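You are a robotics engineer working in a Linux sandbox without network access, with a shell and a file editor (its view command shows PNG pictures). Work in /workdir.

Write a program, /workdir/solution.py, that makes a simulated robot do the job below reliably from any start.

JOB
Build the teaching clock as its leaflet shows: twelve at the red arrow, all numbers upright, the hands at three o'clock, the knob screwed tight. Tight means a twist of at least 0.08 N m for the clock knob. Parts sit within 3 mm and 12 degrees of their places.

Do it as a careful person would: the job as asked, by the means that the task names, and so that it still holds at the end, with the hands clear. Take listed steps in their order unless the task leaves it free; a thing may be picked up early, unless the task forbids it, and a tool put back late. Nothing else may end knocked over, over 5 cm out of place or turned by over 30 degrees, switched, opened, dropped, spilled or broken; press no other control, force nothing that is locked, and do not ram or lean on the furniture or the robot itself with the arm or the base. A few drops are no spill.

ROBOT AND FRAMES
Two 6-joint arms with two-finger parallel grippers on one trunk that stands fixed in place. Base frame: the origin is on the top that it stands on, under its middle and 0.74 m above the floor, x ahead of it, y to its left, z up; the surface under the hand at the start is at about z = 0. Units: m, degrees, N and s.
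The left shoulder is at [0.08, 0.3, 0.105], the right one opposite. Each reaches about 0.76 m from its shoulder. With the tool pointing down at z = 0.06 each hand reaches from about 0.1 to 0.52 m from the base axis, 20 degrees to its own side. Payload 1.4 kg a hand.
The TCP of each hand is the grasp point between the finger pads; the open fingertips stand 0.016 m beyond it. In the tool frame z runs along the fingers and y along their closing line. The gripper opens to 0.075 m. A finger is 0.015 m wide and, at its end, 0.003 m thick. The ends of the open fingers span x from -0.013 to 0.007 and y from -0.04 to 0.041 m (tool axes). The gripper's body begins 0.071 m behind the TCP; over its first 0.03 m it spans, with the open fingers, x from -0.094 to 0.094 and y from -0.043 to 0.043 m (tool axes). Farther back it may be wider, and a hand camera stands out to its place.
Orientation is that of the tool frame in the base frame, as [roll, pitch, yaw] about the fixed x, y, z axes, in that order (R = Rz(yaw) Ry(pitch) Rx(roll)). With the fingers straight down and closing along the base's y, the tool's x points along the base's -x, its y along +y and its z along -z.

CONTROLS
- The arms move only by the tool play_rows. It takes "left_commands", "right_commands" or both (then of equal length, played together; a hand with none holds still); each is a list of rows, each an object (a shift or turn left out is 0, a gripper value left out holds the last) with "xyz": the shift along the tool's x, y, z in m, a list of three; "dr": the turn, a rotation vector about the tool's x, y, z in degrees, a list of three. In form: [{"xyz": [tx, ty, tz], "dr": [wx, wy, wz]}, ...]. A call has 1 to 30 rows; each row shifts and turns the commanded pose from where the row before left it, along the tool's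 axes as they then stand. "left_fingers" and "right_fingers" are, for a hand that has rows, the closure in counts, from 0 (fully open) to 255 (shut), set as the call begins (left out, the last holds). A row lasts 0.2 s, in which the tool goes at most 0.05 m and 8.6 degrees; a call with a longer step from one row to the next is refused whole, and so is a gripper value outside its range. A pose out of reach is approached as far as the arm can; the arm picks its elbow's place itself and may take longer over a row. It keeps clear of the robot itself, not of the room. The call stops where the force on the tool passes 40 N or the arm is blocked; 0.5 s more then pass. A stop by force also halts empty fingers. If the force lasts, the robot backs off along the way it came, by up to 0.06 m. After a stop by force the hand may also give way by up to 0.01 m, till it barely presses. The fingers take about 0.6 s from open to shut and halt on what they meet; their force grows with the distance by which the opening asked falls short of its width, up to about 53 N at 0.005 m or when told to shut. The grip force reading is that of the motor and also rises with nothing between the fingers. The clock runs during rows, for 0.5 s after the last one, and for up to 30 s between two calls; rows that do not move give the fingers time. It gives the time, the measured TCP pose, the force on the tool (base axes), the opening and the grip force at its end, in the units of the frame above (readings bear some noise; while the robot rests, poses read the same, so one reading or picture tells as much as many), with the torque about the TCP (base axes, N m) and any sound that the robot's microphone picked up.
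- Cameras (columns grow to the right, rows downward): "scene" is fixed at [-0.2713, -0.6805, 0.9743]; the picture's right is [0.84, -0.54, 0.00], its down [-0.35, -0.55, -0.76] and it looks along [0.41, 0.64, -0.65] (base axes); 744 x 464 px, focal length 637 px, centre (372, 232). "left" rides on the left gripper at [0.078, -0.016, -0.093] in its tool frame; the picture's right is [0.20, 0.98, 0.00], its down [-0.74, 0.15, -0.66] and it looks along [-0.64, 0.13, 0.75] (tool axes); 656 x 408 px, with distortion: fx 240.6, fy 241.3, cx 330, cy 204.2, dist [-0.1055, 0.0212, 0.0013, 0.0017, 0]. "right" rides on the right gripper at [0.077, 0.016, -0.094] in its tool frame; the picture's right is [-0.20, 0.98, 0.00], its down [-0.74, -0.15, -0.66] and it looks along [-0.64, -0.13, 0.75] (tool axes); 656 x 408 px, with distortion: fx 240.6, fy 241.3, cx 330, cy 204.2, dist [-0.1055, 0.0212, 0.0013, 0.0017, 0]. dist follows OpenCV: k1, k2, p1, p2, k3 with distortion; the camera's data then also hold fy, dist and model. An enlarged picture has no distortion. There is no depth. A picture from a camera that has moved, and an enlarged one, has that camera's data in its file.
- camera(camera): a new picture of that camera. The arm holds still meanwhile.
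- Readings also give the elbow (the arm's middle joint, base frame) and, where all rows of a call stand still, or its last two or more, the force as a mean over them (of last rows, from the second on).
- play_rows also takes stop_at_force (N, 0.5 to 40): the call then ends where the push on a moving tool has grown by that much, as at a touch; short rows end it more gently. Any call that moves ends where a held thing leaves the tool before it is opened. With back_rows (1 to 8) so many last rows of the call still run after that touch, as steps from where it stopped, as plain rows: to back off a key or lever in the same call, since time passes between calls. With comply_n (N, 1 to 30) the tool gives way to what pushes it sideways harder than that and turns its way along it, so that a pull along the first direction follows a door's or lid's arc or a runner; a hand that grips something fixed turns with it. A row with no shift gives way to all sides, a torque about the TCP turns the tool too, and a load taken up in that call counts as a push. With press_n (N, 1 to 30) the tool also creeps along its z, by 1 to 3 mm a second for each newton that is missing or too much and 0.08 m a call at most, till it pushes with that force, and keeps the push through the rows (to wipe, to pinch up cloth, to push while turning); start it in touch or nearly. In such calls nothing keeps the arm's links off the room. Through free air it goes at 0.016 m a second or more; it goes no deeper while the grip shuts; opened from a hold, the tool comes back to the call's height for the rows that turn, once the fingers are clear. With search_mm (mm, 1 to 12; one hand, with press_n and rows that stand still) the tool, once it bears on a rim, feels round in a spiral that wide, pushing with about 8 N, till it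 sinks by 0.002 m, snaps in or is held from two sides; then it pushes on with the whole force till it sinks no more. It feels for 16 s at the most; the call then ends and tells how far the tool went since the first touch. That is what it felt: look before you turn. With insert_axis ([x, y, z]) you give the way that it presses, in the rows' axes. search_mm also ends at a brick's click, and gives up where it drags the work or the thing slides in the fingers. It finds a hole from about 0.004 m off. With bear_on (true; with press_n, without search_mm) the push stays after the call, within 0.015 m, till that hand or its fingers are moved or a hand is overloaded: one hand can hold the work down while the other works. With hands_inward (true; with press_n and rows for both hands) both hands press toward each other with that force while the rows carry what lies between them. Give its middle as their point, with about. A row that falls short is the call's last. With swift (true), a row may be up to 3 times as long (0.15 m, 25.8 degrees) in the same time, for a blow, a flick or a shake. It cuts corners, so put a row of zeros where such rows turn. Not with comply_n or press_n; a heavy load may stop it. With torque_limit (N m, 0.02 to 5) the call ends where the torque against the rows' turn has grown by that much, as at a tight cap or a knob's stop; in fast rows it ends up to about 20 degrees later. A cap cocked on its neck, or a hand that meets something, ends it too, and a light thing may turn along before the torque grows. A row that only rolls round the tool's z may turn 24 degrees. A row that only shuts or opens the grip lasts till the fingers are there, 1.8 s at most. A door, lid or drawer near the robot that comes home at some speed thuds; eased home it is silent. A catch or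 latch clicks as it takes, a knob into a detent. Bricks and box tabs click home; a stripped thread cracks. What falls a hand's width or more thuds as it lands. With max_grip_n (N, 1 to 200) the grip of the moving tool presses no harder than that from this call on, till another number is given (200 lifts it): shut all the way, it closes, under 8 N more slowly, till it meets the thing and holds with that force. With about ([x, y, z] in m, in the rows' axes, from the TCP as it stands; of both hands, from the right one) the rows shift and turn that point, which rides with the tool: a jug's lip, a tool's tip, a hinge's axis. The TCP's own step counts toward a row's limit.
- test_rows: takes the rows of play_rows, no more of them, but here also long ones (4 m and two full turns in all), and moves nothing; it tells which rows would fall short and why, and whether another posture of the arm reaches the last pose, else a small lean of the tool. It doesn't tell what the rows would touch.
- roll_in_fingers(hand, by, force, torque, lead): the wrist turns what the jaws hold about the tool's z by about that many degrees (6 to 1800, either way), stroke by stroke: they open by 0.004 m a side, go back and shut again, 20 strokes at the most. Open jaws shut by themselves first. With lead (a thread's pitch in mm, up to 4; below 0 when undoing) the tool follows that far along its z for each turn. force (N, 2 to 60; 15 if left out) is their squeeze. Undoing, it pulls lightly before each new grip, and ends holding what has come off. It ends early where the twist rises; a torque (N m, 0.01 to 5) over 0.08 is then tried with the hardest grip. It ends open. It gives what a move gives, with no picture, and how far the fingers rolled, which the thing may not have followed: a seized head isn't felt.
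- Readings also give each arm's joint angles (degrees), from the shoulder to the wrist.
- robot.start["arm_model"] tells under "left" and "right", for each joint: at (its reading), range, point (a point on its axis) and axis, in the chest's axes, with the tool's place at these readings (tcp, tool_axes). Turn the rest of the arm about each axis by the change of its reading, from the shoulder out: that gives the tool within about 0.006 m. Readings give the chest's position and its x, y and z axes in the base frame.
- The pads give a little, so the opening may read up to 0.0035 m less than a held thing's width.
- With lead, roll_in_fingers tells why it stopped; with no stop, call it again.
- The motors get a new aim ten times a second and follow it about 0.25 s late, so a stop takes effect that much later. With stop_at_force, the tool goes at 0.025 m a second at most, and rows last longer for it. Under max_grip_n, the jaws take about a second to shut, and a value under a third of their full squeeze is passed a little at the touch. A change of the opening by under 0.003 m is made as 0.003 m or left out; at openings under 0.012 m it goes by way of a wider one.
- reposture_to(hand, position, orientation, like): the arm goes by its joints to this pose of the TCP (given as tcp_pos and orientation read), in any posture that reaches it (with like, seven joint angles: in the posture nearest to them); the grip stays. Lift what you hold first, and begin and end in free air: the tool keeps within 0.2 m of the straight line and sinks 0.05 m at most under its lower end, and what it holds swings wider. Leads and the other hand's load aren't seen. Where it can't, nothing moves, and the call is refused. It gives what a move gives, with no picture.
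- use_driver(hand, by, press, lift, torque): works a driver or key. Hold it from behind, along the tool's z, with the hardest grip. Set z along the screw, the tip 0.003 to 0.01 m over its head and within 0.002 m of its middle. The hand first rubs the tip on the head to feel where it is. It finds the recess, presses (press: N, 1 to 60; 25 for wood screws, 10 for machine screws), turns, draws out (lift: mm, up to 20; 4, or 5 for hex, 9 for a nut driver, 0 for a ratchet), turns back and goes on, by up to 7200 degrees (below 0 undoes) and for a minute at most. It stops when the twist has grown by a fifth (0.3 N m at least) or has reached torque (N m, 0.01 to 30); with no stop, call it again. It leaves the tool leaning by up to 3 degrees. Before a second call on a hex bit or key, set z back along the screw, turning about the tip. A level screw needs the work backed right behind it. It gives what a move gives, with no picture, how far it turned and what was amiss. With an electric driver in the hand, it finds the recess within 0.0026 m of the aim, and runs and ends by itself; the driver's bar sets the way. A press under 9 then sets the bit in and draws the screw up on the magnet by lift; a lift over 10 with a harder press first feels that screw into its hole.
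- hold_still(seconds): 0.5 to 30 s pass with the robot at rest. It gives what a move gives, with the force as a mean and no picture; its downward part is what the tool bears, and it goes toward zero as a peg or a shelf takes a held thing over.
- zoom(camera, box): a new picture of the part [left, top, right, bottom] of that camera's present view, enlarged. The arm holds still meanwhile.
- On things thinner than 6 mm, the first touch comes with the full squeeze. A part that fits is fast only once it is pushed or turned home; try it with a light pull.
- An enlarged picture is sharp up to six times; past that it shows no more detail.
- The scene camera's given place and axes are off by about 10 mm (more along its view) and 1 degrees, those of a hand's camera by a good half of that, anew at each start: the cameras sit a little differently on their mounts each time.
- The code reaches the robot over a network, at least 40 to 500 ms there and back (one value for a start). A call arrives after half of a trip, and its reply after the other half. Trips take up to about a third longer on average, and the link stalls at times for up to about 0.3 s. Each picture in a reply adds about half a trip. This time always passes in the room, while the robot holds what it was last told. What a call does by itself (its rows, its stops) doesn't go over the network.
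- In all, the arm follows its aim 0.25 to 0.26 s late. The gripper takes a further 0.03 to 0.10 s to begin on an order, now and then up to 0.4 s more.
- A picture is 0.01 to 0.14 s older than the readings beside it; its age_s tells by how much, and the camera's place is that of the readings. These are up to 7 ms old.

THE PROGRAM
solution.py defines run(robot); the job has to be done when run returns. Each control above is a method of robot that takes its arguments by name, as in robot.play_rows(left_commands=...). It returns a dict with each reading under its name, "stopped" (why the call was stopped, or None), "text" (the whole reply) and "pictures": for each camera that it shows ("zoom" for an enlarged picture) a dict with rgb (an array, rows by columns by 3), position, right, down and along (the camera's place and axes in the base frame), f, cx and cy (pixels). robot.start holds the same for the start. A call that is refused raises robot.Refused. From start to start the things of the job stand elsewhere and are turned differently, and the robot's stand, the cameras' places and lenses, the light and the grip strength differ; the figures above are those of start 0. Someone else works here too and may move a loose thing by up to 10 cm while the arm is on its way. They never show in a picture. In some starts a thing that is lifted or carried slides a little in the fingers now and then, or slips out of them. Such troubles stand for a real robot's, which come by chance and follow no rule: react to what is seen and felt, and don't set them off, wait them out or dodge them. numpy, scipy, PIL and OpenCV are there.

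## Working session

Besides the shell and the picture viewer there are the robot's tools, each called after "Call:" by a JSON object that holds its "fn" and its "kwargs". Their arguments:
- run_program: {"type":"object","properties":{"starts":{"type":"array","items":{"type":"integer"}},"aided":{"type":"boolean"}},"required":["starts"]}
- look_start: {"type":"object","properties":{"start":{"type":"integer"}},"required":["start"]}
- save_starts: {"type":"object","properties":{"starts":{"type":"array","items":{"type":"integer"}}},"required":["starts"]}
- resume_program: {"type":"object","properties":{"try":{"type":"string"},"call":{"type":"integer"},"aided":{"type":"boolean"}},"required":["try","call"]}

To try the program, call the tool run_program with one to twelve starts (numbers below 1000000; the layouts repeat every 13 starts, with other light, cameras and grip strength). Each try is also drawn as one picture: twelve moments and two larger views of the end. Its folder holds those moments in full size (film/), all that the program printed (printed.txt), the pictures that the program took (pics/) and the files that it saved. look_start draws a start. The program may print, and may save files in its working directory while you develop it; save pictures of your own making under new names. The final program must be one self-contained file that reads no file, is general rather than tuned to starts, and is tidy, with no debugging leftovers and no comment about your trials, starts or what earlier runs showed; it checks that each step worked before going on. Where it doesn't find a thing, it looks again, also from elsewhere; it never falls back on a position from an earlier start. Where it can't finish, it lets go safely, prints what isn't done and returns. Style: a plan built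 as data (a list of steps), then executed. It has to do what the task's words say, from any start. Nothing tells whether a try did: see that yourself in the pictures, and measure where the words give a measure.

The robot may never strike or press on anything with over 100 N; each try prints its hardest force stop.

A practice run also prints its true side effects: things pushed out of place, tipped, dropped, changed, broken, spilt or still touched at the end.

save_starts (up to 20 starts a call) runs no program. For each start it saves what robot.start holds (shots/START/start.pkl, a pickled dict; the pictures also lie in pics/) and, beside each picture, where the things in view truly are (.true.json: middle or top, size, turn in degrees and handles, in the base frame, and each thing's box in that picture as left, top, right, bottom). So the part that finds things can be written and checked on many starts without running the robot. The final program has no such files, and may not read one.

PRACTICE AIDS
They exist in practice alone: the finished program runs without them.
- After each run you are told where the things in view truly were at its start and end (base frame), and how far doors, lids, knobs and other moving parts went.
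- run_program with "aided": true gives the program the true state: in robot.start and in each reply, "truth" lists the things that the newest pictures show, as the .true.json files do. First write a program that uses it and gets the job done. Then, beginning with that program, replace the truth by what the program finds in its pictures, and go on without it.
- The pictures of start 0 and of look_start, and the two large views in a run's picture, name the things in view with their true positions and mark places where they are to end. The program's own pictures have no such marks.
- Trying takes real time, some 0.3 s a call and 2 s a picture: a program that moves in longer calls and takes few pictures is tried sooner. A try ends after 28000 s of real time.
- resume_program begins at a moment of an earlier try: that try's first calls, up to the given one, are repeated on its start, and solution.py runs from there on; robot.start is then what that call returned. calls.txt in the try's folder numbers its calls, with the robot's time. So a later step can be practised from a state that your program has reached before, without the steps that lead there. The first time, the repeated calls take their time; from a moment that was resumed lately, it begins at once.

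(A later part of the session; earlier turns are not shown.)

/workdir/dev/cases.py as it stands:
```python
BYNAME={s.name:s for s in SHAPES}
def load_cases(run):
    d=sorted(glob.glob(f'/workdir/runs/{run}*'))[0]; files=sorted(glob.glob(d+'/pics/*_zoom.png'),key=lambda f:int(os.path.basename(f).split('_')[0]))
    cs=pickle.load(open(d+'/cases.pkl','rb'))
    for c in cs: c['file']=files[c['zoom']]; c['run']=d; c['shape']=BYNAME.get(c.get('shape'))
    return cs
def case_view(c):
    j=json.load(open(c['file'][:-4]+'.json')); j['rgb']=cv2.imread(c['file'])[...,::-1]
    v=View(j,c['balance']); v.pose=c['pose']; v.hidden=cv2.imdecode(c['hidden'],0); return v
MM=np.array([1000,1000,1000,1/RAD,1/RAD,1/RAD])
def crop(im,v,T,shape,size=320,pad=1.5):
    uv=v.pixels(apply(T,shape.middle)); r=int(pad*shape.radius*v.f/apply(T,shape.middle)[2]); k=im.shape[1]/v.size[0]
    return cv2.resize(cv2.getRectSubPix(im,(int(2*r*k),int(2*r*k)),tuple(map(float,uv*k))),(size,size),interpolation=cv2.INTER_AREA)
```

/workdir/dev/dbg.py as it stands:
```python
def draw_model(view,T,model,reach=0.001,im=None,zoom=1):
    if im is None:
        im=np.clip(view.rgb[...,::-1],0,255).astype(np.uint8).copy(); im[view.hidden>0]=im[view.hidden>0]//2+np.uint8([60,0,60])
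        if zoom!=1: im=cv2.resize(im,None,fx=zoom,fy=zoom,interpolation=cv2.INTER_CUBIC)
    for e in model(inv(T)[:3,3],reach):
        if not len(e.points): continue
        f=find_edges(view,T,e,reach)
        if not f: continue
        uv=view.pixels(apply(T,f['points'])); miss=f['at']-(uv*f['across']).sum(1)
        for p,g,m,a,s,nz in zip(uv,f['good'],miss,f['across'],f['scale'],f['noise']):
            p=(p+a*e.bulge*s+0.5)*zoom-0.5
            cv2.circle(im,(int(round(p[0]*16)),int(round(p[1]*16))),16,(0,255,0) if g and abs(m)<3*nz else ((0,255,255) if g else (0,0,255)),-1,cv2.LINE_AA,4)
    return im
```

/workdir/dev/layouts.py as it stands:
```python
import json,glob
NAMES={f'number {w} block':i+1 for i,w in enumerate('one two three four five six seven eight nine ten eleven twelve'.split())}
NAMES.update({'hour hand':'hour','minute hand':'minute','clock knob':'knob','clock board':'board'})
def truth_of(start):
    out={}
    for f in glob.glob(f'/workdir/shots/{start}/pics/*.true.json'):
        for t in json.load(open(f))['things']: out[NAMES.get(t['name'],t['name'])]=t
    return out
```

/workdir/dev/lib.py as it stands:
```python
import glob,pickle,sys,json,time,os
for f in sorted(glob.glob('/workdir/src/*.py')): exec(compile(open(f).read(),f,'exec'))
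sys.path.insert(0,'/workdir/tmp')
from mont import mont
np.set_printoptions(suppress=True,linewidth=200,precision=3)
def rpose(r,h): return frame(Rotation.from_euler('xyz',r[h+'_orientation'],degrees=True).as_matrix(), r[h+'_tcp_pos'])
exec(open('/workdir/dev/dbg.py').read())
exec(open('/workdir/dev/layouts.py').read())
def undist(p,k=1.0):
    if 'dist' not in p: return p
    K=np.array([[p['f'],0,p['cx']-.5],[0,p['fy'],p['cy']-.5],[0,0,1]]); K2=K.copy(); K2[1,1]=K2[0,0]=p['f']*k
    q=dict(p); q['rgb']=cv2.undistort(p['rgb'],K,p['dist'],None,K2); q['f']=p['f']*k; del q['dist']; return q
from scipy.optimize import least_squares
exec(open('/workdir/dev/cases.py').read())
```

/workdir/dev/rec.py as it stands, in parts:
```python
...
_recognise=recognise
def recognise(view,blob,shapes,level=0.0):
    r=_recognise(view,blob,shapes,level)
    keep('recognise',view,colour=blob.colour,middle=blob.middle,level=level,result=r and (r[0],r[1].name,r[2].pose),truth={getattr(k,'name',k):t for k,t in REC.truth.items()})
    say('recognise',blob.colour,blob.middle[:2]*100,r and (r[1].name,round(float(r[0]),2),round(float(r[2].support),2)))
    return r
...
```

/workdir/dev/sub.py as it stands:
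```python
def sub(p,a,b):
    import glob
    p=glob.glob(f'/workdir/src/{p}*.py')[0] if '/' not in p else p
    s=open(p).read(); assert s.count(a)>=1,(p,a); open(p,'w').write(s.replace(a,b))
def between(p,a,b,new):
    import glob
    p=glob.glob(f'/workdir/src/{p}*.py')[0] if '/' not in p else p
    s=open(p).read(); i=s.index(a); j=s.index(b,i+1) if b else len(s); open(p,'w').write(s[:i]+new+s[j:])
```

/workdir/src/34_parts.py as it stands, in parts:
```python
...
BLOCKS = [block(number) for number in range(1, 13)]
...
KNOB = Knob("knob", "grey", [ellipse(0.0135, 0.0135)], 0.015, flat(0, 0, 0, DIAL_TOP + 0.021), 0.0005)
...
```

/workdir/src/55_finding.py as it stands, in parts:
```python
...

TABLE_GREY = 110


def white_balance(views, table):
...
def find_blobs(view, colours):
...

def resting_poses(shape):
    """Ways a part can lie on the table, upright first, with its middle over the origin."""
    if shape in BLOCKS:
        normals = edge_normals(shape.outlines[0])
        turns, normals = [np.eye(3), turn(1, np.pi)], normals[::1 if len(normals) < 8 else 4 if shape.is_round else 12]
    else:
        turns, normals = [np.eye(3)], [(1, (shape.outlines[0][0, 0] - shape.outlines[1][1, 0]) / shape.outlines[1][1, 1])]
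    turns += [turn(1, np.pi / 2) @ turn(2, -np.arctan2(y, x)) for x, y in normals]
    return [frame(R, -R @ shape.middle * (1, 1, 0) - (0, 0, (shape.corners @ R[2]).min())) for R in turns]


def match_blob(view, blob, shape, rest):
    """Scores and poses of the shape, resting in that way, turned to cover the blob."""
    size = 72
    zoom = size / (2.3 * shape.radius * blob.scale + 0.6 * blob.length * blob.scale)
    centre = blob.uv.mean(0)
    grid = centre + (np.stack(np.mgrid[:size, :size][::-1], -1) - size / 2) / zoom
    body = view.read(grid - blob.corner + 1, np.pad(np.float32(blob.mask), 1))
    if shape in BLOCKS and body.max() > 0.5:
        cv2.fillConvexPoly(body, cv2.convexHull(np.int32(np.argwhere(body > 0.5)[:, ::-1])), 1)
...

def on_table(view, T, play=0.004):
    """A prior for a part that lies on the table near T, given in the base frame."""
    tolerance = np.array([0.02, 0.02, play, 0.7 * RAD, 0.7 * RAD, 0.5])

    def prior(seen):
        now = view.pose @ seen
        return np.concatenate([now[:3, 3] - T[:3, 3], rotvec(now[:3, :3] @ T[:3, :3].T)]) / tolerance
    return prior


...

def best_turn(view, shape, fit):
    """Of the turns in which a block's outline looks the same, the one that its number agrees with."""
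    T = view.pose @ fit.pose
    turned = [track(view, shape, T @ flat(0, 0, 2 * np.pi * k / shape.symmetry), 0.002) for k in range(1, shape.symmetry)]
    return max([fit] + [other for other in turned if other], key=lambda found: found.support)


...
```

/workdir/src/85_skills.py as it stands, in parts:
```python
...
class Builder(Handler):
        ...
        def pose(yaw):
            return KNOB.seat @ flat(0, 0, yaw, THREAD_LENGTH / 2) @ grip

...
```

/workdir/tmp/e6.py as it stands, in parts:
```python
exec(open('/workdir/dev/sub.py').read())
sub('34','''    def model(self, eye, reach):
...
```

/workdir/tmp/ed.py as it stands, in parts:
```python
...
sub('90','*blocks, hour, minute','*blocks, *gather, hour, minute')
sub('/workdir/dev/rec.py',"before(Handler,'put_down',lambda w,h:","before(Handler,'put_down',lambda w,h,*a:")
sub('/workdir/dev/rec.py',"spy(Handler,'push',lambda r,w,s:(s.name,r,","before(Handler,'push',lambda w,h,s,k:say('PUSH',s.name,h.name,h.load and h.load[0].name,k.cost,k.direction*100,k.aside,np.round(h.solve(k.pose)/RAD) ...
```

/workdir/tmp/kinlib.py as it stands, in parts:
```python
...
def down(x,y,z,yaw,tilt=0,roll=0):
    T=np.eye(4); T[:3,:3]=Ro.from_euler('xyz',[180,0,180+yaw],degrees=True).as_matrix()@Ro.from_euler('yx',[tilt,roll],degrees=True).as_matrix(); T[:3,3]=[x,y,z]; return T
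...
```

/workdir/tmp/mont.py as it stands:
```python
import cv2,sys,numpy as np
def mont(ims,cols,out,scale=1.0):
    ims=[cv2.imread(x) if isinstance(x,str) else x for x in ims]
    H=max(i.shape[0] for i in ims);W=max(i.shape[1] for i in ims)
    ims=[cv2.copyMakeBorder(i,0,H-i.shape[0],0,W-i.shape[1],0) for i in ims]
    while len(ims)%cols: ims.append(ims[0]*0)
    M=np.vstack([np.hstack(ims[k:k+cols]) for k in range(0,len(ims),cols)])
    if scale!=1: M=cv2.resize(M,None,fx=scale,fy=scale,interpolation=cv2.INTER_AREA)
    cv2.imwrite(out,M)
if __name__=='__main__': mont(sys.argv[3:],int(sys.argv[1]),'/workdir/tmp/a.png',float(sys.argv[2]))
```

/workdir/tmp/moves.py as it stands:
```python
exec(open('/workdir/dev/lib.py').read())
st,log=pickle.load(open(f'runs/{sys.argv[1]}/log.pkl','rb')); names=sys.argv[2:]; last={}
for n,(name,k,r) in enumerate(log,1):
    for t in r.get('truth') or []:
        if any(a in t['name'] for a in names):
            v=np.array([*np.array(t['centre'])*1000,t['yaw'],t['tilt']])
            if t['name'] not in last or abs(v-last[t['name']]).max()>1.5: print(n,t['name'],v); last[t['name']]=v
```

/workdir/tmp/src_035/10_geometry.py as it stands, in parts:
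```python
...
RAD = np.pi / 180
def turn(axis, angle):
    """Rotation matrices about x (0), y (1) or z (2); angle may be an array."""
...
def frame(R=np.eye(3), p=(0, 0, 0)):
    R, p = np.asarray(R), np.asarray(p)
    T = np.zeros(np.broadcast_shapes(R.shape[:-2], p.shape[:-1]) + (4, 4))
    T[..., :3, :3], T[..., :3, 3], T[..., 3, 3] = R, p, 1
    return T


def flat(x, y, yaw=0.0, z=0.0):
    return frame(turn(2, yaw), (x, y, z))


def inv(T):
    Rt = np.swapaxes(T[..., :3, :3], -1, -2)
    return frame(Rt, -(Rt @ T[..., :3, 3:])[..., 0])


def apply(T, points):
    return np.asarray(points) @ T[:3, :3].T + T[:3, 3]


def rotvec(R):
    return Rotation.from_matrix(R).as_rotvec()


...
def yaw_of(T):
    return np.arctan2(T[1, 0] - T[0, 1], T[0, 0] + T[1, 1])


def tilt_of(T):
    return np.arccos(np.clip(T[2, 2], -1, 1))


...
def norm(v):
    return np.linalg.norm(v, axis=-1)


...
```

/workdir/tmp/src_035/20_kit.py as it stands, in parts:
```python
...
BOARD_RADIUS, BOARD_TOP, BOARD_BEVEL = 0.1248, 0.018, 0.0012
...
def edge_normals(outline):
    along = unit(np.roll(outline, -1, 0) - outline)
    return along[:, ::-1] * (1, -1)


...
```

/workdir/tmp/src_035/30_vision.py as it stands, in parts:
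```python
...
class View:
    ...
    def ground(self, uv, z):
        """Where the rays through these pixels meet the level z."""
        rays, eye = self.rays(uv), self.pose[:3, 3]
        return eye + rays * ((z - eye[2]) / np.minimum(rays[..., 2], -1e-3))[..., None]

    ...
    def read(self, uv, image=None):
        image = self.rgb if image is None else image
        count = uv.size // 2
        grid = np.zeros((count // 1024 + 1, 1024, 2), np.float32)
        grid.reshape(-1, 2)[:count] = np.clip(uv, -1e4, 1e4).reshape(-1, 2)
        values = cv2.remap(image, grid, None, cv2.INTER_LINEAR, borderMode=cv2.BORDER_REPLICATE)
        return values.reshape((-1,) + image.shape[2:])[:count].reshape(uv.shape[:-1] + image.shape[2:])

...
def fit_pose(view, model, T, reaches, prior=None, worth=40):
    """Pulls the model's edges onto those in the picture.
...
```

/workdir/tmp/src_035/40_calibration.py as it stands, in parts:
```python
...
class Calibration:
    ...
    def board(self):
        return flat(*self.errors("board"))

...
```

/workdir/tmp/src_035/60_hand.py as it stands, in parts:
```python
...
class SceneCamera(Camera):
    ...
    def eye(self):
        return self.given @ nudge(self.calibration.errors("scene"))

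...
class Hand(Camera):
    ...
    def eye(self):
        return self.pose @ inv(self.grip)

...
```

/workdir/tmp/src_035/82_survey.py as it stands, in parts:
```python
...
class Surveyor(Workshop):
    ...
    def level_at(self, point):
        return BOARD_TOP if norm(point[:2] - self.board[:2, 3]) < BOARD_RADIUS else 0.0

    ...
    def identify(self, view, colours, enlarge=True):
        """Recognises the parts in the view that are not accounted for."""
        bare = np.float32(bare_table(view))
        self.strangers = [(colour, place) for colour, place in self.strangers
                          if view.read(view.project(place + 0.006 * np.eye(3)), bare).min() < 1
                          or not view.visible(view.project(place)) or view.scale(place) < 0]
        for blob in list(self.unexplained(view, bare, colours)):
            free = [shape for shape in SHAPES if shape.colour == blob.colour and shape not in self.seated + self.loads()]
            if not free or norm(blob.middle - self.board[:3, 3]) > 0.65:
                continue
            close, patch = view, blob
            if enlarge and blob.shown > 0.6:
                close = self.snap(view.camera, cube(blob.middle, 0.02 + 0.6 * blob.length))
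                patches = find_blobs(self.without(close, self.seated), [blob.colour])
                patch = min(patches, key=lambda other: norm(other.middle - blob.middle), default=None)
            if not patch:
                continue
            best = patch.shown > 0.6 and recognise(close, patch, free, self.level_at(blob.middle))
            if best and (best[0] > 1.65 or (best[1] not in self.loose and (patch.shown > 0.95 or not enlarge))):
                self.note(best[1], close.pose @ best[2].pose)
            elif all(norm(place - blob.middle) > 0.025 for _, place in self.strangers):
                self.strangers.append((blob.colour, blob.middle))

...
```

```bash
cd /workdir; ls runs/036_start47 | head; cat runs/036_start47/printed.txt | tail -5 | cut -c1-400; tail -3 runs/036_start47/calls.txt; ls runs/036_start47/pics | wc -l; grep -n "DROPPED\|TROUBLE\|PUT DOWN\|STEP" runs/036_start39/trace.txt | cut -c1-120 | head -70; python tmp/moves.py 036_start39 "one b" "two b" "three b" "five b" "six b" "eight b" "nine b" "ten b" | awk '{print}' | cut -c1-100 | head -90
```

```text
calls.txt
film
film.png
pics
printed.txt
solution.py
4394 7346.0 s zoom
4395 7347.3 s play_rows
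4396 7347.4 s zoom
3778
1:[0] STEP lift the arms clock 0.0 cpu 0.59
6:[10] STEP find the board clock 9.6 cpu 1.29
9:[12] STEP set the left camera by the board clock 9.6 cpu 2.03
25:[27] STEP set the right camera by the board clock 42.5 cpu 5.25
42:[42] STEP look for the parts clock 75.5 cpu 8.65
85:[68] STEP put the block 1 in its place clock 100.4 cpu 13.79
95:[78] PUT DOWN block 1
97:[82] DROPPED block 1 [ 362.6 -145.6  111.4]
99:[82] TROUBLE the right arm does not get there: dropped
113:[95] PUT DOWN block 1
131:[112] PUT DOWN block 1
166:[139] STEP put the block 2 in its place clock 206.9 cpu 21.14
176:[152] DROPPED block 2 [324.5 180.2 143.7]
178:[152] TROUBLE the left arm does not get there: dropped
208:[175] STEP put the block 3 in its place clock 253.7 cpu 25.28
217:[187] DROPPED block 3 [291.3  12.3  89.8]
219:[187] TROUBLE the left arm does not get there: dropped
252:[214] TROUBLE the block 3 is not found
288:[243] TROUBLE the block 3 is not found
324:[269] TROUBLE the block 3 is not found
365:[301] TROUBLE the block 3 is not found
388:[317] TROUBLE the right arm does not get there: out of reach
394:[320] TROUBLE the right arm does not get there: something holds it back
399:[322] TROUBLE the right arm does not get there: something holds it back
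400:[322] STEP put the block 4 in its place clock 540.9 cpu 59.04
438:[342] STEP put the block 5 in its place clock 571.9 cpu 60.44
461:[357] DROPPED block 5 [158.2  31.1 100.1]
463:[357] TROUBLE the left arm does not get there: dropped
519:[388] STEP put the block 6 in its place clock 633.6 cpu 65.22
547:[405] DROPPED block 6 [219.7 114.2  87. ]
549:[405] TROUBLE the right arm does not get there: dropped
615:[447] TROUBLE the block 6 is not found
675:[484] TROUBLE the block 6 is not found
732:[519] TROUBLE the block 6 is not found
797:[560] TROUBLE the block 6 is not found
858:[599] TROUBLE the block 6 is not found
920:[636] TROUBLE the block 6 is not found
981:[673] TROUBLE the block 6 is not found
982:[673] STEP put the block 7 in its place clock 1133.2 cpu 139.89
999:[684] TROUBLE the right arm was stopped: out of reach
1003:[686] PUT DOWN block 7
1056:[715] STEP put the block 8 in its place clock 1199.8 cpu 145.85
1074:[728] DROPPED block 8 [118.8  92.5  93.5]
1076:[728] TROUBLE the left arm does not get there: dropped
1093:[738] TROUBLE the left arm does not get there: no free way
1113:[751] PUT DOWN block 8
1159:[776] STEP put the block 9 in its place clock 1287.9 cpu 150.1
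1181:[791] DROPPED block 9 [313.6 272.9  85.1]
1183:[791] TROUBLE the left arm does not get there: dropped
1244:[825] STEP put the block 10 in its place clock 1358.5 cpu 154.81
1262:[837] DROPPED block 10 [337.  149.2 116. ]
1264:[837] TROUBLE the left arm does not get there: dropped
1313:[863] STEP put the block 11 in its place clock 1404.0 cpu 157.38
1348:[881] STEP put the block 12 in its place clock 1431.3 cpu 158.39
1383:[899] STEP check the blocks clock 1459.4 cpu 159.75
1401:[903] STEP put the block 3 in its place clock 1465.2 cpu 161.22
1495:[960] TROUBLE the block 3 is not found
1582:[1018] TROUBLE the block 3 is not found
1692:[1086] TROUBLE the block 3 is not found
1787:[1153] TROUBLE the block 3 is not found
1880:[1216] TROUBLE the block 3 is not found
1961:[1267] TROUBLE the block 3 is not found
2051:[1329] TROUBLE the block 3 is not found
2160:[1395] TROUBLE the block 3 is not found
2161:[1395] STEP put the block 6 in its place clock 2137.5 cpu 261.02
2182:[1409] PUT DOWN block 6
2268:[1467] PUT DOWN block 6
2321:[1497] STEP bring the minute hand within reach clock 2302.8 cpu 275.49
2322:[1497] STEP bring the knob within reach clock 2302.8 cpu 275.51
2323:[1497] STEP put the hour hand in its place clock 2302.8 cpu 275.77
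1 number one block [ 469. -209.   13.    0.    0.]
1 number two block [133. 547.  13. -51.   0.]
1 number three block [309. -56.  13. 125.   0.]
1 number five block [155. -52.  13.  23.   0.]
1 number six block [ 284. -121.   13. -107.    0.]
1 number eight block [  61.  101.   13. -133.    0.]
1 number nine block [347. 330.  13. 145.   0.]
1 number ten block [ 154. -137.   13.    4.    0.]
78 number one block [ 469. -209.   44.    0.    0.]
80 number one block [ 373. -144.   93.   54.    5.]
81 number one block [ 332. -200.   13.   10.  180.]
95 number one block [ 333. -200.   48.    9.  180.]
97 number one block [ 345. -161.   54.  157.  100.]
98 number one block [ 345. -161.   19.  157.  100.]
99 number one block [ 345. -160.   14.  147.   90.]
110 number one block [ 342. -158.   16.  149.   90.]
112 number one block [ 344. -158.   50.  149.   90.]
114 number one block [ 346. -166.   54. -154.   40.]
115 number one block [ 345. -165.   21. -153.   40.]
116 number one block [ 336. -160.   13. -166.    0.]
130 number one block [ 336. -161.   45. -166.    0.]
131 number one block [383.  72.  75. -94.   1.]
133 number one block [385.  74.  36. -93.   2.]
135 number one block [384.  75.  23. -93.   2.]
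137 number one block [384.  75.  22. -93.   0.]
149 number two block [133. 548.  46. -51.   0.]
150 number two block [336. 220. 127. -83.   0.]
151 number two block [335. 223.  32. -79.   0.]
166 number two block [336. 223.  66. -79.   0.]
167 number two block [349.  44.  74. -92.   1.]
169 number two block [348.  44.  38. -92.   1.]
171 number two block [348.  43.  22. -92.   1.]
184 number three block [309. -57.  44. 125.   0.]
185 number three block [ 298.   17.   74. -152.    1.]
186 number three block [ 301.   26.   31. -162.   37.]
354 number five block [155. -51.  46.  23.   0.]
355 number five block [162.  30.  80. -28.   0.]
356 number five block [161.  38.  13. -31.   0.]
379 number five block [161.  39.  46. -31.   0.]
380 number five block [219.  85.  73. -93.   0.]
382 number five block [220.  84.  38. -93.   0.]
384 number five block [220.  84.  22. -93.   0.]
402 number six block [ 284. -121.   47. -107.    0.]
403 number six block [199. 107.  98. -93.   0.]
404 number six block [ 103.  193.   14. -128.   90.]
405 number six block [ 101.  191.   13. -128.   90.]
725 number eight block [  62.  101.   46. -133.    0.]
726 number eight block [  94.   98.   61. -128.    1.]
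727 number eight block [  89.  101.   13. -127.    0.]
735 number eight block [  73.   41.   13. -132.    0.]
751 number eight block [  73.   40.   44. -132.    0.]
753 number eight block [ 110.   50.   48. -130.    0.]
754 number eight block [ 109.   49.   14. -130.    0.]
765 number eight block [ 107.   49.   13. -131.    0.]
767 number eight block [ 106.   51.   46. -131.    0.]
768 number eight block [259. 213.  73. -93.   0.]
770 number eight block [260. 213.  39. -93.   0.]
772 number eight block [261. 212.  22. -93.   0.]
788 number nine block [346. 330.  46. 145.   0.]
789 number nine block [ 318.  283.   68. -172.    1.]
790 number nine block [ 309.  278.   13. -167.    0.]
816 number nine block [ 309.  278.   46. -167.    0.]
817 number nine block [310. 222.  72. -93.   1.]
819 number nine block [309. 222.  39. -93.   1.]
821 number nine block [309. 222.  22. -93.   1.]
834 number ten block [ 154. -136.   45.    4.    0.]
835 number ten block [326. 134. 101. -68.   0.]
836 number ten block [344. 150.  32. -60.   0.]
851 number ten block [344. 151.  65. -60.   0.]
852 number ten block [356. 206.  71. -93.   0.]
854 number ten block [357. 208.  38. -93.   0.]
856 number ten block [353. 209.  31. -93.   1.]
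858 number ten block [358. 207.  35. -93.   0.]
859 number ten block [357. 207.  22. -93.   0.]
1409 number six block [ 101.  191.   48. -128.   90.]
1411 number six block [ 51. 112.  54.  61.  68.]
1412 number six block [ 51. 111.  19.  61.  68.]
1413 number six block [ 62. 109.  13.  65.  90.]
1467 number six block [ 62. 109.  46.  66.  90.]
1469 number six block [ 20. 111.  55. -96.  33.]
1470 number six block [ 20. 111.  21. -96.  33.]
1471 number six block [ 35. 111.  13. -87.   0.]
1488 number six block [ 36. 112.  48. -86.   0.]
1489 number six block [209. 133.  72. -93.   0.]
1491 number six block [209. 132.  38. -93.   0.]
1493 number six block [209. 132.  23. -93.   0.]
```

```bash
cd /workdir && awk -F'[][]' '$2>=405 && $2<=450' runs/036_start39/trace.txt | cut -c1-170 | grep -v follow | head -40; cat > tmp/q.py <<'E'
exec(open('/workdir/dev/lib.py').read())
ims=[]
cs=load_cases('036_start39')
for col,p,n0 in (('yellow',(0.301,0.026),187),('purple',(0.101,0.191),405)):
  k=0
  for c in cs:
    if c['kind']=='recognise' and c['colour']==col and c['n']>n0 and norm(c['middle'][:2]-p)<0.05 and k<6:
        v=case_view(c); k+=1; print(c['n'],c['camera'],c['middle'],c['result'] and c['result'][:2])
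        ims.append(cv2.resize(cv2.imread(c['file']),(328,204)))
mont(ims,4,'/workdir/tmp/a.png')
E
python tmp/q.py
```

```text
[405] TEXT hardest press of base, trunk or arm so far: 37 N
[405] DROPPED block 6 [219.7 114.2  87. ]
[405] TROUBLE the right arm does not get there: dropped
[406] TEXT hardest press of base, trunk or arm so far: 37 N
[407] look right
[407] identify right missing ['block 3', 'block 6'] strangers [('blue', [19.0, -34.0]), ('red', [21.0, -30.0]), ('blue', [26.0, -32.0]), ('yellow', [31.0, 3.0]), ('orange
[408] TEXT hardest press of base, trunk or arm so far: 37 N
[409] look scene
[410] recognise purple [10.1 19. ] ('block 6', 1.15, 0.79)
[411] recognise yellow [30.6  2.9] None
[411] identify scene missing ['block 3', 'block 6'] strangers [('blue', [19.0, -34.0]), ('red', [21.0, -30.0]), ('blue', [26.0, -32.0]), ('yellow', [31.0, 3.0]), ('orange
[412] TEXT hardest press of base, trunk or arm so far: 37 N
[413] look left
[414] recognise purple [ 9.8 18.8] ('block 6', 1.22, 0.92)
[415] recognise yellow [31.6  1.3] None
[415] identify left missing ['block 3', 'block 6'] strangers [('blue', [19.0, -34.0]), ('red', [21.0, -30.0]), ('blue', [26.0, -32.0]), ('yellow', [31.0, 3.0]), ('orange'
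[416] TEXT hardest press of base, trunk or arm so far: 37 N
[417] look left
[418] recognise purple [87.  40.6] None
[419] recognise yellow [31.5  2.3] None
[419] identify left missing ['block 3', 'block 6'] strangers [('blue', [19.0, -34.0]), ('red', [21.0, -30.0]), ('blue', [26.0, -32.0]), ('yellow', [31.0, 3.0]), ('orange'
[420] TEXT hardest press of base, trunk or arm so far: 37 N
[421] look left
[422] recognise orange [79.2 -3.5] None
[423] recognise purple [ 82.3 -19.4] None
[424] recognise yellow [78.7  2. ] None
[424] identify left missing ['block 3', 'block 6'] strangers [('blue', [19.0, -34.0]), ('red', [21.0, -30.0]), ('blue', [26.0, -32.0]), ('yellow', [31.0, 3.0]), ('orange'
[425] TEXT hardest press of base, trunk or arm so far: 37 N
[426] TEXT hardest press of base, trunk or arm so far: 37 N
[427] look right
[427] identify right missing ['block 3', 'block 6'] strangers [('blue', [19.0, -34.0]), ('red', [21.0, -30.0]), ('blue', [26.0, -32.0]), ('yellow', [31.0, 3.0]), ('orange
[428] TEXT hardest press of base, trunk or arm so far: 37 N
[429] TEXT hardest press of base, trunk or arm so far: 37 N
[430] look right
[431] recognise orange [-11.2  -9.6] None
[431] identify right missing ['block 3', 'block 6'] strangers [('blue', [19.0, -34.0]), ('red', [21.0, -30.0]), ('blue', [26.0, -32.0]), ('yellow', [31.0, 3.0]), ('orange
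[432] TEXT hardest press of base, trunk or arm so far: 37 N
[433] TEXT hardest press of base, trunk or arm so far: 37 N
[434] look left
[434] identify left missing ['block 3', 'block 6'] strangers [('blue', [19.0, -34.0]), ('red', [21.0, -30.0]), ('blue', [26.0, -32.0]), ('yellow', [31.0, 3.0]), ('orange'
190 left [0.309 0.025 0.012] None
193 left [0.304 0.033 0.012] None
197 scene [0.306 0.029 0.012] None
200 right [0.309 0.031 0.012] None
217 left [0.305 0.028 0.012] None
219 left [0.305 0.028 0.012] None
410 scene [0.101 0.19  0.012] (np.float64(1.1462105909639255), 'block 6')
414 left [0.098 0.188 0.012] (np.float64(1.2154950303946452), 'block 6')
447 right [0.108 0.19  0.012] (np.float64(1.260181388969423), 'block 6')
450 right [0.099 0.188 0.012] (np.float64(1.1861265878654432), 'block 6')
462 scene [0.101 0.19  0.012] (np.float64(1.1338924325501607), 'block 6')
466 right [0.102 0.191 0.012] (np.float64(1.3063883478442966), 'block 6')
```

View /workdir/tmp/a.png

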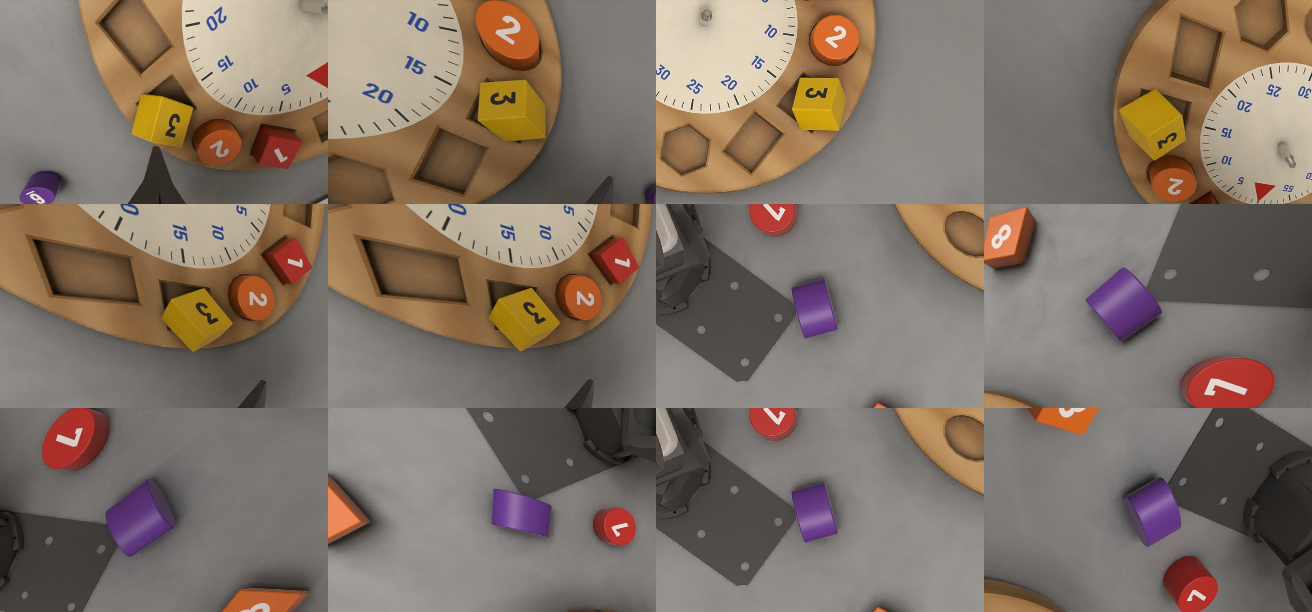

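```bash
cd /workdir && cat > tmp/e7.py <<'E'
exec(open('/workdir/dev/sub.py').read())
between('55','def resting_poses','def match_blob','''def tipped_turns(shape):
    """Ways a part can lie on the table other than upright; a clock hand looks the same upside down."""
    if shape in BLOCKS:
        normals = edge_normals(shape.outlines[0])
        turns, normals = [turn(1, np.pi)], normals[::1 if len(normals) < 8 else 4 if shape.is_round else 12]
    else:
        (hub, _), (side, shoulder) = shape.outlines[0][0], shape.outlines[1][1]
        turns, normals = [], [(shoulder, hub - side)]
    return turns + [turn(1, np.pi / 2) @ turn(2, -np.arctan2(y, x)) for x, y in normals]


def leaning_turns(shape):
    """Ways a part can lean on something."""
    tilts = (25, 48, 70, 112, 135, 157) if shape in BLOCKS else (15, 32, 55)
    return [turn(1, tilt * RAD) @ turn(2, spin * RAD) for tilt in tilts for spin in range(0, 360, 30 if tilt < 90 else 60)]


def resting(shape, R, level):
    """The part turned by R, standing on that level with its middle over the origin."""
    return frame(R, -R @ shape.middle * (1, 1, 0) + (0, 0, level - (shape.corners @ R[2]).min()))


''')
between('55','def on_table','def best_turn','''def on_table(view, T, slack):
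    """A prior for a part that lies on the table near T, given in the base frame; slack loosens its height and tilt."""
    tolerance = np.array([0.02, 0.02, 0.004 * np.sqrt(slack), 0.7 * RAD * slack, 0.7 * RAD * slack, 0.5])

    def prior(seen):
        now = view.pose @ seen
        return np.concatenate([now[:3, 3] - T[:3, 3], rotvec(now[:3, :3] @ T[:3, :3].T)]) / tolerance
    return prior


def track(view, shape, T, reach, slack=1):
    """Fits a part that is expected on the table at T."""
    reaches = [r for r in (0.012, 0.008, 0.004, 0.002, 0.001, 0.0007) if r <= reach]
    return fit_pose(view, shape.model, inv(view.pose) @ T, reaches, on_table(view, T, slack), 12)


''')
between('55','def recognise(view',None,'''def recognise(view, blob, shapes, level=0.0, fallen=()):
    """How surely the blob is which of the shapes, with its fit; None if none agrees. The fallen ones may lean."""
    if blob.colour == "grey":
        fit = track(view, KNOB, flat(*view.ground(blob.uv.mean(0), level + KNOB.height)[:2], 0, level), 0.004)
        return (fit.support + 1, KNOB, fit) if fit and fit.support > 0.6 and KNOB in shapes else None
    doubt = 1.15 - blob.shown
    stages = [(shapes, lambda shape: [np.eye(3)], 1, 0.0), (shapes, tipped_turns, 1, doubt),
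              ([shape for shape in shapes if shape in fallen], leaning_turns, 15, doubt + 0.1)]
    best = None
    for kinds, turns, slack, penalty in stages:
        guesses = []
        for shape in kinds:
            for R in turns(shape):
                found = match_blob(view, blob, shape, resting(shape, R, level))
                scores = np.array([score for score, _ in found])
                peaks = np.flatnonzero(scores >= ndimage.maximum_filter1d(scores, 5, mode="wrap"))
                guesses += [(scores[k], shape, found[k][1]) for k in peaks]
        for score, shape, T in sorted(guesses, key=lambda guess: -guess[0])[:3 + slack]:
            fit = track(view, shape, T, 0.004, slack)
            if fit and score > 0.5 and fit.support > 0.6 and (not best or fit.support + score - penalty > best[0]):
                best = fit.support + score - penalty, shape, fit
        if best and best[0] > SURE - penalty:
            break
    return best
''')
sub('55','TABLE_GREY = 110\n','TABLE_GREY = 110\nSURE = 1.65  # a part is taken as recognised from this merit on\n')
sub('82','''            best = patch.shown > 0.6 and recognise(close, patch, free, self.level_at(blob.middle))
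            if best and (best[0] > 1.65 or (best[1] not in self.loose and (patch.shown > 0.95 or not enlarge))):
''','''            lost = [shape for shape in self.last_seen if shape not in self.loose]
            fallen = lost if norm(blob.middle[:2] - self.board[:2, 3]) < BOARD_RADIUS + 0.04 else []
            best = patch.shown > 0.6 and recognise(close, patch, free, self.level_at(blob.middle), fallen)
            plain_sight = patch.shown > 0.95 or not enlarge
            if best and (best[0] > SURE or best[1] in lost or (best[1] not in self.loose and plain_sight)):
''')
sub('/workdir/dev/rec.py','''def recognise(view,blob,shapes,level=0.0):
    r=_recognise(view,blob,shapes,level)''','''def recognise(view,blob,shapes,level=0.0,fallen=()):
    r=_recognise(view,blob,shapes,level,fallen)''')
E
python tmp/e7.py; grep -n "resting_poses" src/*.py; cat > tmp/q.py <<'E'
exec(open('/workdir/dev/lib.py').read())
ims=[]
cs=load_cases('036_start39')
for col,p,n0,s in (('yellow',(0.301,0.026),187,BLOCKS[2]),):
  k=0
  for c in cs:
    if c['kind']=='recognise' and c['colour']==col and c['n']>n0 and norm(c['middle'][:2]-p)<0.05 and k<40:
        k+=1
        if k%3: continue
        v=case_view(c); b=min(find_blobs(v,[col]),key=lambda b:norm(b.middle-c['middle']),default=None)
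        t=time.time(); r=recognise(v,b,[s,BLOCKS[8]],c['level'],[s])
        print(c['n'],c['camera'],round(time.time()-t,1),r and (round(float(r[0]),2),r[1].name,round(float(r[2].support),2),apply(v.pose@r[2].pose,s.middle)*1000,round(tilt_of(v.pose@r[2].pose)/RAD),round(yaw_of(v.pose@r[2].pose)/RAD)))
        if r: ims.append(crop(draw_model(v,r[2].pose,r[1].model,zoom=2),v,r[2].pose,s,240))
mont(ims,5,'/workdir/tmp/a.png')
E
python tmp/q.py
```

```text
197 scene 2.0 (1.68, 'block 3', 0.96, array([304.179,  28.96 ,  22.869]), 36, -155)
219 left 1.9 (1.67, 'block 3', 0.96, array([301.921,  28.344,  29.378]), 36, -154)
240 left 2.0 (1.48, 'block 3', 0.93, array([302.305,  25.992,  27.221]), 142, -65)
254 scene 2.0 (1.74, 'block 3', 0.97, array([304.588,  28.902,  20.944]), 37, -155)
269 left 1.8 (1.56, 'block 3', 0.9, array([303.399,  26.549,  27.685]), 37, -155)
283 right 1.9 (1.54, 'block 3', 0.85, array([302.868,  27.613,  28.55 ]), 143, 29)
301 right 1.9 (1.65, 'block 3', 0.9, array([302.781,  29.867,  26.258]), 38, -155)
316 right 1.9 (1.66, 'block 3', 0.97, array([301.995,  30.748,  24.922]), 36, -154)
415 left 1.8 (1.55, 'block 3', 0.91, array([301.409,  26.469,  26.551]), 37, -155)
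453 right 1.8 (1.45, 'block 3', 0.85, array([303.435,  19.603,  35.006]), 147, -105)
471 right 1.9 (1.5, 'block 3', 0.82, array([301.784,  29.989,  29.147]), 38, 25)
500 scene 2.1 (1.72, 'block 3', 0.95, array([304.289,  29.27 ,  22.434]), 36, -155)
524 right 1.9 None
```

View /workdir/tmp/a.png

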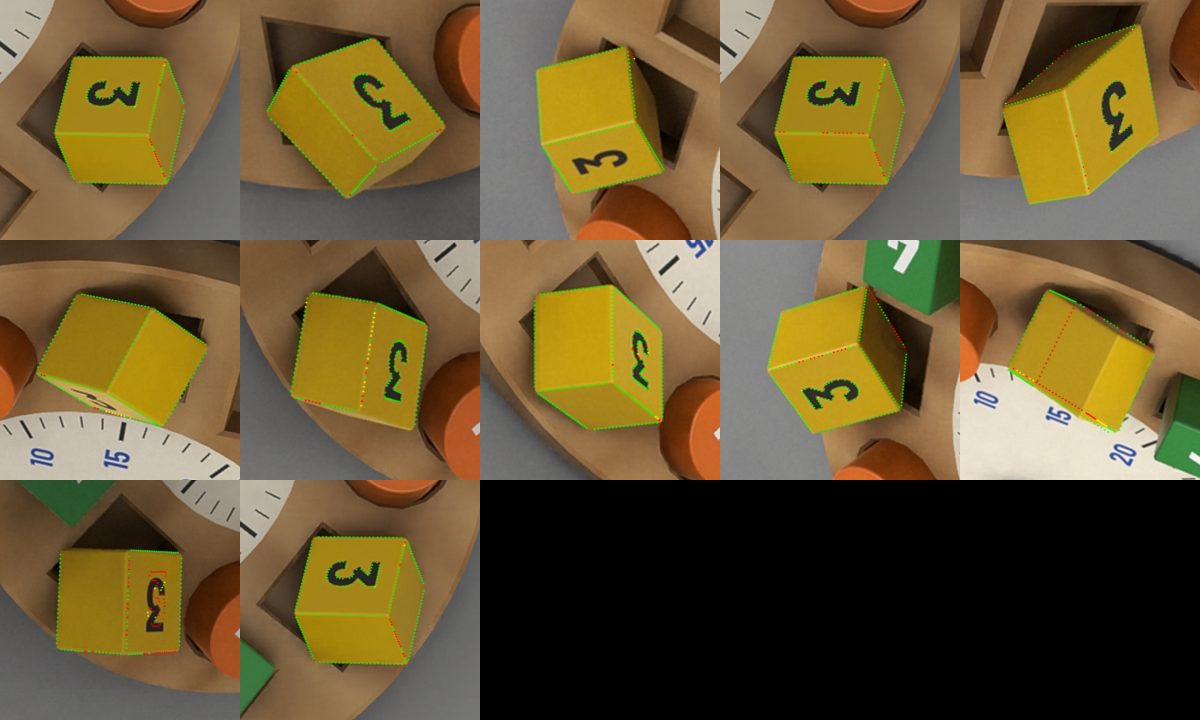

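```bash
cd /workdir && cat src/50_room.py; free -g; ulimit -a | grep -i "mem\|cpu"
```

```text
# ---------------------------------------------------------------------------
# What the arms have to keep clear of
# ---------------------------------------------------------------------------

FACES = 24
MAP_CELL, MAP_SPAN = 0.01, np.array([(-0.4, -1.0), (1.1, 1.1)])
MAP = np.stack(np.meshgrid(*[np.arange(a, b, MAP_CELL) for a, b in MAP_SPAN.T], indexing="ij"), -1)
LOWEST, TALLEST = 0.04, 0.28  # of the things that the room's map holds, walls aside
LEAFLET_SLOPE = 2.0


def cell_of(points):
    cells = np.clip((points[..., :2] - MAP_SPAN[0]) / MAP_CELL + 0.5, 0, np.array(MAP.shape[:2]) - 1).astype(int)
    return cells[..., 0], cells[..., 1]


def solid(corners, normals):
    """Planes that enclose the corners and face along the normals."""
    normals = np.resize(normals, (FACES + 1, 3))
    return lift(normals, -(corners @ normals.T).max(0))


def standing_solid(corners):
    """The upright prism round these corners."""
    outline = corners[cv2.convexHull(np.float32(1e3 * corners[:, :2]), returnPoints=False)[:, 0], :2]
    normals = edge_normals(outline)
    longest = np.argsort(-norm(outline - np.roll(outline, -1, 0)))[:8]
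    around = heading(np.arange(FACES - 8) * 2 * np.pi / (FACES - 8))
    return solid(corners, np.vstack([(0, 0, 1), lift(around, 0), lift(normals[longest], 0)]))


def board_solids(board):
    rim = lift(heading(np.arange(FACES) * 2 * np.pi / FACES), 0)
    return [solid(apply(board, prism(ellipse(radius, radius), 0, top)), np.vstack([(0, 0, 1), rim]))
            for radius, top in ((BOARD_RADIUS, BOARD_TOP), (0.004, POST_TOP))]


def solid_gaps(spheres, solids):
    if not len(solids):
        return np.ones(spheres.shape[:-1])
    planes = np.vstack(solids)
    depth = spheres[..., :3] @ planes[:, :3].T + planes[:, 3]
    return depth.reshape(spheres.shape[:-1] + (len(solids), FACES + 1)).max(-1).min(-1) - spheres[..., 3]


def large_patches(mask, share):
    labels, _ = ndimage.label(cv2.morphologyEx(np.uint8(mask), cv2.MORPH_OPEN, np.ones((3, 3), np.uint8)))
    sizes = np.bincount(labels.ravel())
    sizes[0] = 0
    return (sizes > share * mask.size)[labels]


def bare_table(view):
    """Where the picture shows the table, which is a colder grey than walls and paper."""
    smooth = cv2.GaussianBlur(view.rgb, (0, 0), 1.5)
    warm, green = np.moveaxis(tint(smooth) @ np.array([(0.857, -0.515), (0.515, 0.857)]), -1, 0)
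    dull = (view.hidden == 0) & (abs(green) < 0.025) & (smooth.mean(-1) > 0.45 * TABLE_GREY)
    cold = warm[dull & (abs(warm) < 0.012)]
    usual = np.clip(np.median(cold), -0.006, 0.003) if cold.size else 0.0
    return dull & (warm < usual + 0.011) & (warm > usual - 0.025)


def open_ground(view, bare):
    """The bare table, with the small things that lie on it and, from afar, the floor."""
    labels, _ = ndimage.label(~bare & (view.hidden == 0))
    ground = bare.copy()
    for index, window in enumerate(ndimage.find_objects(labels), 1):
        ends = np.array([(w.start, w.stop) for w in window[::-1]]).T
        if np.ptp(ends, axis=0).max() < 0.1 * view.scale(view.ground(ends.mean(0), 0)):
            ground[window] |= labels[window] == index
    if view.pose[2, 3] > 0.7:
        floor = large_patches(likeness(tint(view.rgb), "orange") + woodness(view.rgb) > 0.8, 0.03)
        ground |= cv2.dilate(np.uint8(floor), np.ones((9, 9), np.uint8)) > view.hidden
        return large_patches(ground, 0.005)
    return large_patches(ground, 0.06)


class Room:
    """How high things can stand at most: no higher than the lowest ray that passed on to open ground."""

    def __init__(self, bodies):
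        """bodies are balls within which the room is known to be free."""
        self.views = []
        self.focus = None  # the place of the board, which the leaflet faces
        from_feet = (norm(MAP[..., None, :] - FEET_BALLS[:, :2]) - FEET_BALLS[:, 3]).min(-1)
        under = norm(MAP[..., None, :] - bodies[:, :2]) < bodies[:, 3]
        self.cleared = from_feet < 0.01
        self.known = self.cleared | under.any(-1)
        self.ceiling = np.where(under, bodies[:, 2] - bodies[:, 3], TALLEST).min(-1).clip(LOWEST, TALLEST)
        self.ceiling[from_feet < 0.07] = 2 * LOWEST
        self.redraw()

    def redraw(self):
        self.seen, self.height, self.table = self.known.copy(), self.ceiling.copy(), np.zeros(MAP.shape[:2], bool)
        self.distance = None
        for view in self.views:
            view.camera.place(view)
            self.carve(view)

    def take(self, view):
        view.bare = bare_table(view)
        view.inset = cv2.distanceTransform(np.uint8(open_ground(view, view.bare)), cv2.DIST_L2, 3)
        self.views.append(view)
        self.carve(view)

    def carve(self, view):
        def is_open(z):
            local = apply(inv(view.pose), lift(MAP, z))
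            uv = view.pixels(local)
            wide = view.read(uv, view.inset) > view.camera.doubt * view.f
            return wide & view.inside(uv) & (local[..., 2] > 0.03) & (view.rays(uv)[..., 2] < -0.25)

        seen = is_open(0.0)
        self.seen |= seen
        self.table |= seen & (view.read(view.project(lift(MAP, 0.0)), np.uint8(view.bare)) > 0)
        self.height[seen] = 0.0
        for z in np.arange(LOWEST, TALLEST, 0.02):
            self.height[is_open(z) & (self.height > z)] = z
        self.distance = None

    def clear(self, point, radius):
        """Notes that nothing tall stands near that point."""
        near = norm(MAP - point[:2]) < radius
        if (near & ~self.cleared & (self.height > LOWEST)).any():
            self.distance = None
        self.cleared |= near

    @property
    def indoors(self):
        """The walls lie outside the hull of all ground that is known."""
        cells = np.argwhere(self.seen | self.cleared)[:, ::-1].astype(np.int32)
        return cv2.fillConvexPoly(np.zeros(MAP.shape[:2], np.uint8), cv2.convexHull(cells), 1) > 0

    @property
    def inland(self):
        """The table, but for its edges and the surroundings of large things."""
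        return ndimage.distance_transform_edt(ndimage.binary_closing(self.table, iterations=3)) > 0.05 / MAP_CELL

    def leaning(self, tops):
        """The heights if all tall things round the board lean back from it as the leaflet does."""
        if self.focus is None:
            return tops
        x, y = np.moveaxis(self.focus - MAP, -1, 0)
        limit = np.full(tops.shape, TALLEST)
        for inward in [heading(np.arctan2(y, x) + aside * RAD) for aside in (-30, 0, 30)]:
            for depth in np.arange(12, 0, -1) * MAP_CELL:
                near = (tops[cell_of(MAP + depth * inward)] == 0) & (limit > LEAFLET_SLOPE * depth)
                limit[near] = LEAFLET_SLOPE * depth
        return np.where((tops > TALLEST / 2) & (np.hypot(x, y) < 0.5), np.minimum(tops, limit), tops)

    def gaps(self, spheres, leaning=False):
        if self.distance is None:
            tops, levels = self.height * (self.height > LOWEST) * ~self.cleared, np.arange(0, 0.4, MAP_CELL) + 0.001
            self.distance = [ndimage.distance_transform_edt(levels > np.where(self.indoors, heights, np.inf)[..., None])
                             for heights in (tops, self.leaning(tops))]
        cells = np.moveaxis(spheres[..., :3] - (*MAP_SPAN[0], 0), -1, 0) / MAP_CELL
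        return MAP_CELL * ndimage.map_coordinates(self.distance[leaning], cells, order=1, mode="nearest") - spheres[..., 3]
               total        used        free      shared  buff/cache   available
Mem:               3           0           3           0           0           3
Swap:              0           0           0
max locked memory           (kbytes, -l) 8192
max memory size             (kbytes, -m) unlimited
cpu time                   (seconds, -t) unlimited
virtual memory              (kbytes, -v) unlimited
```

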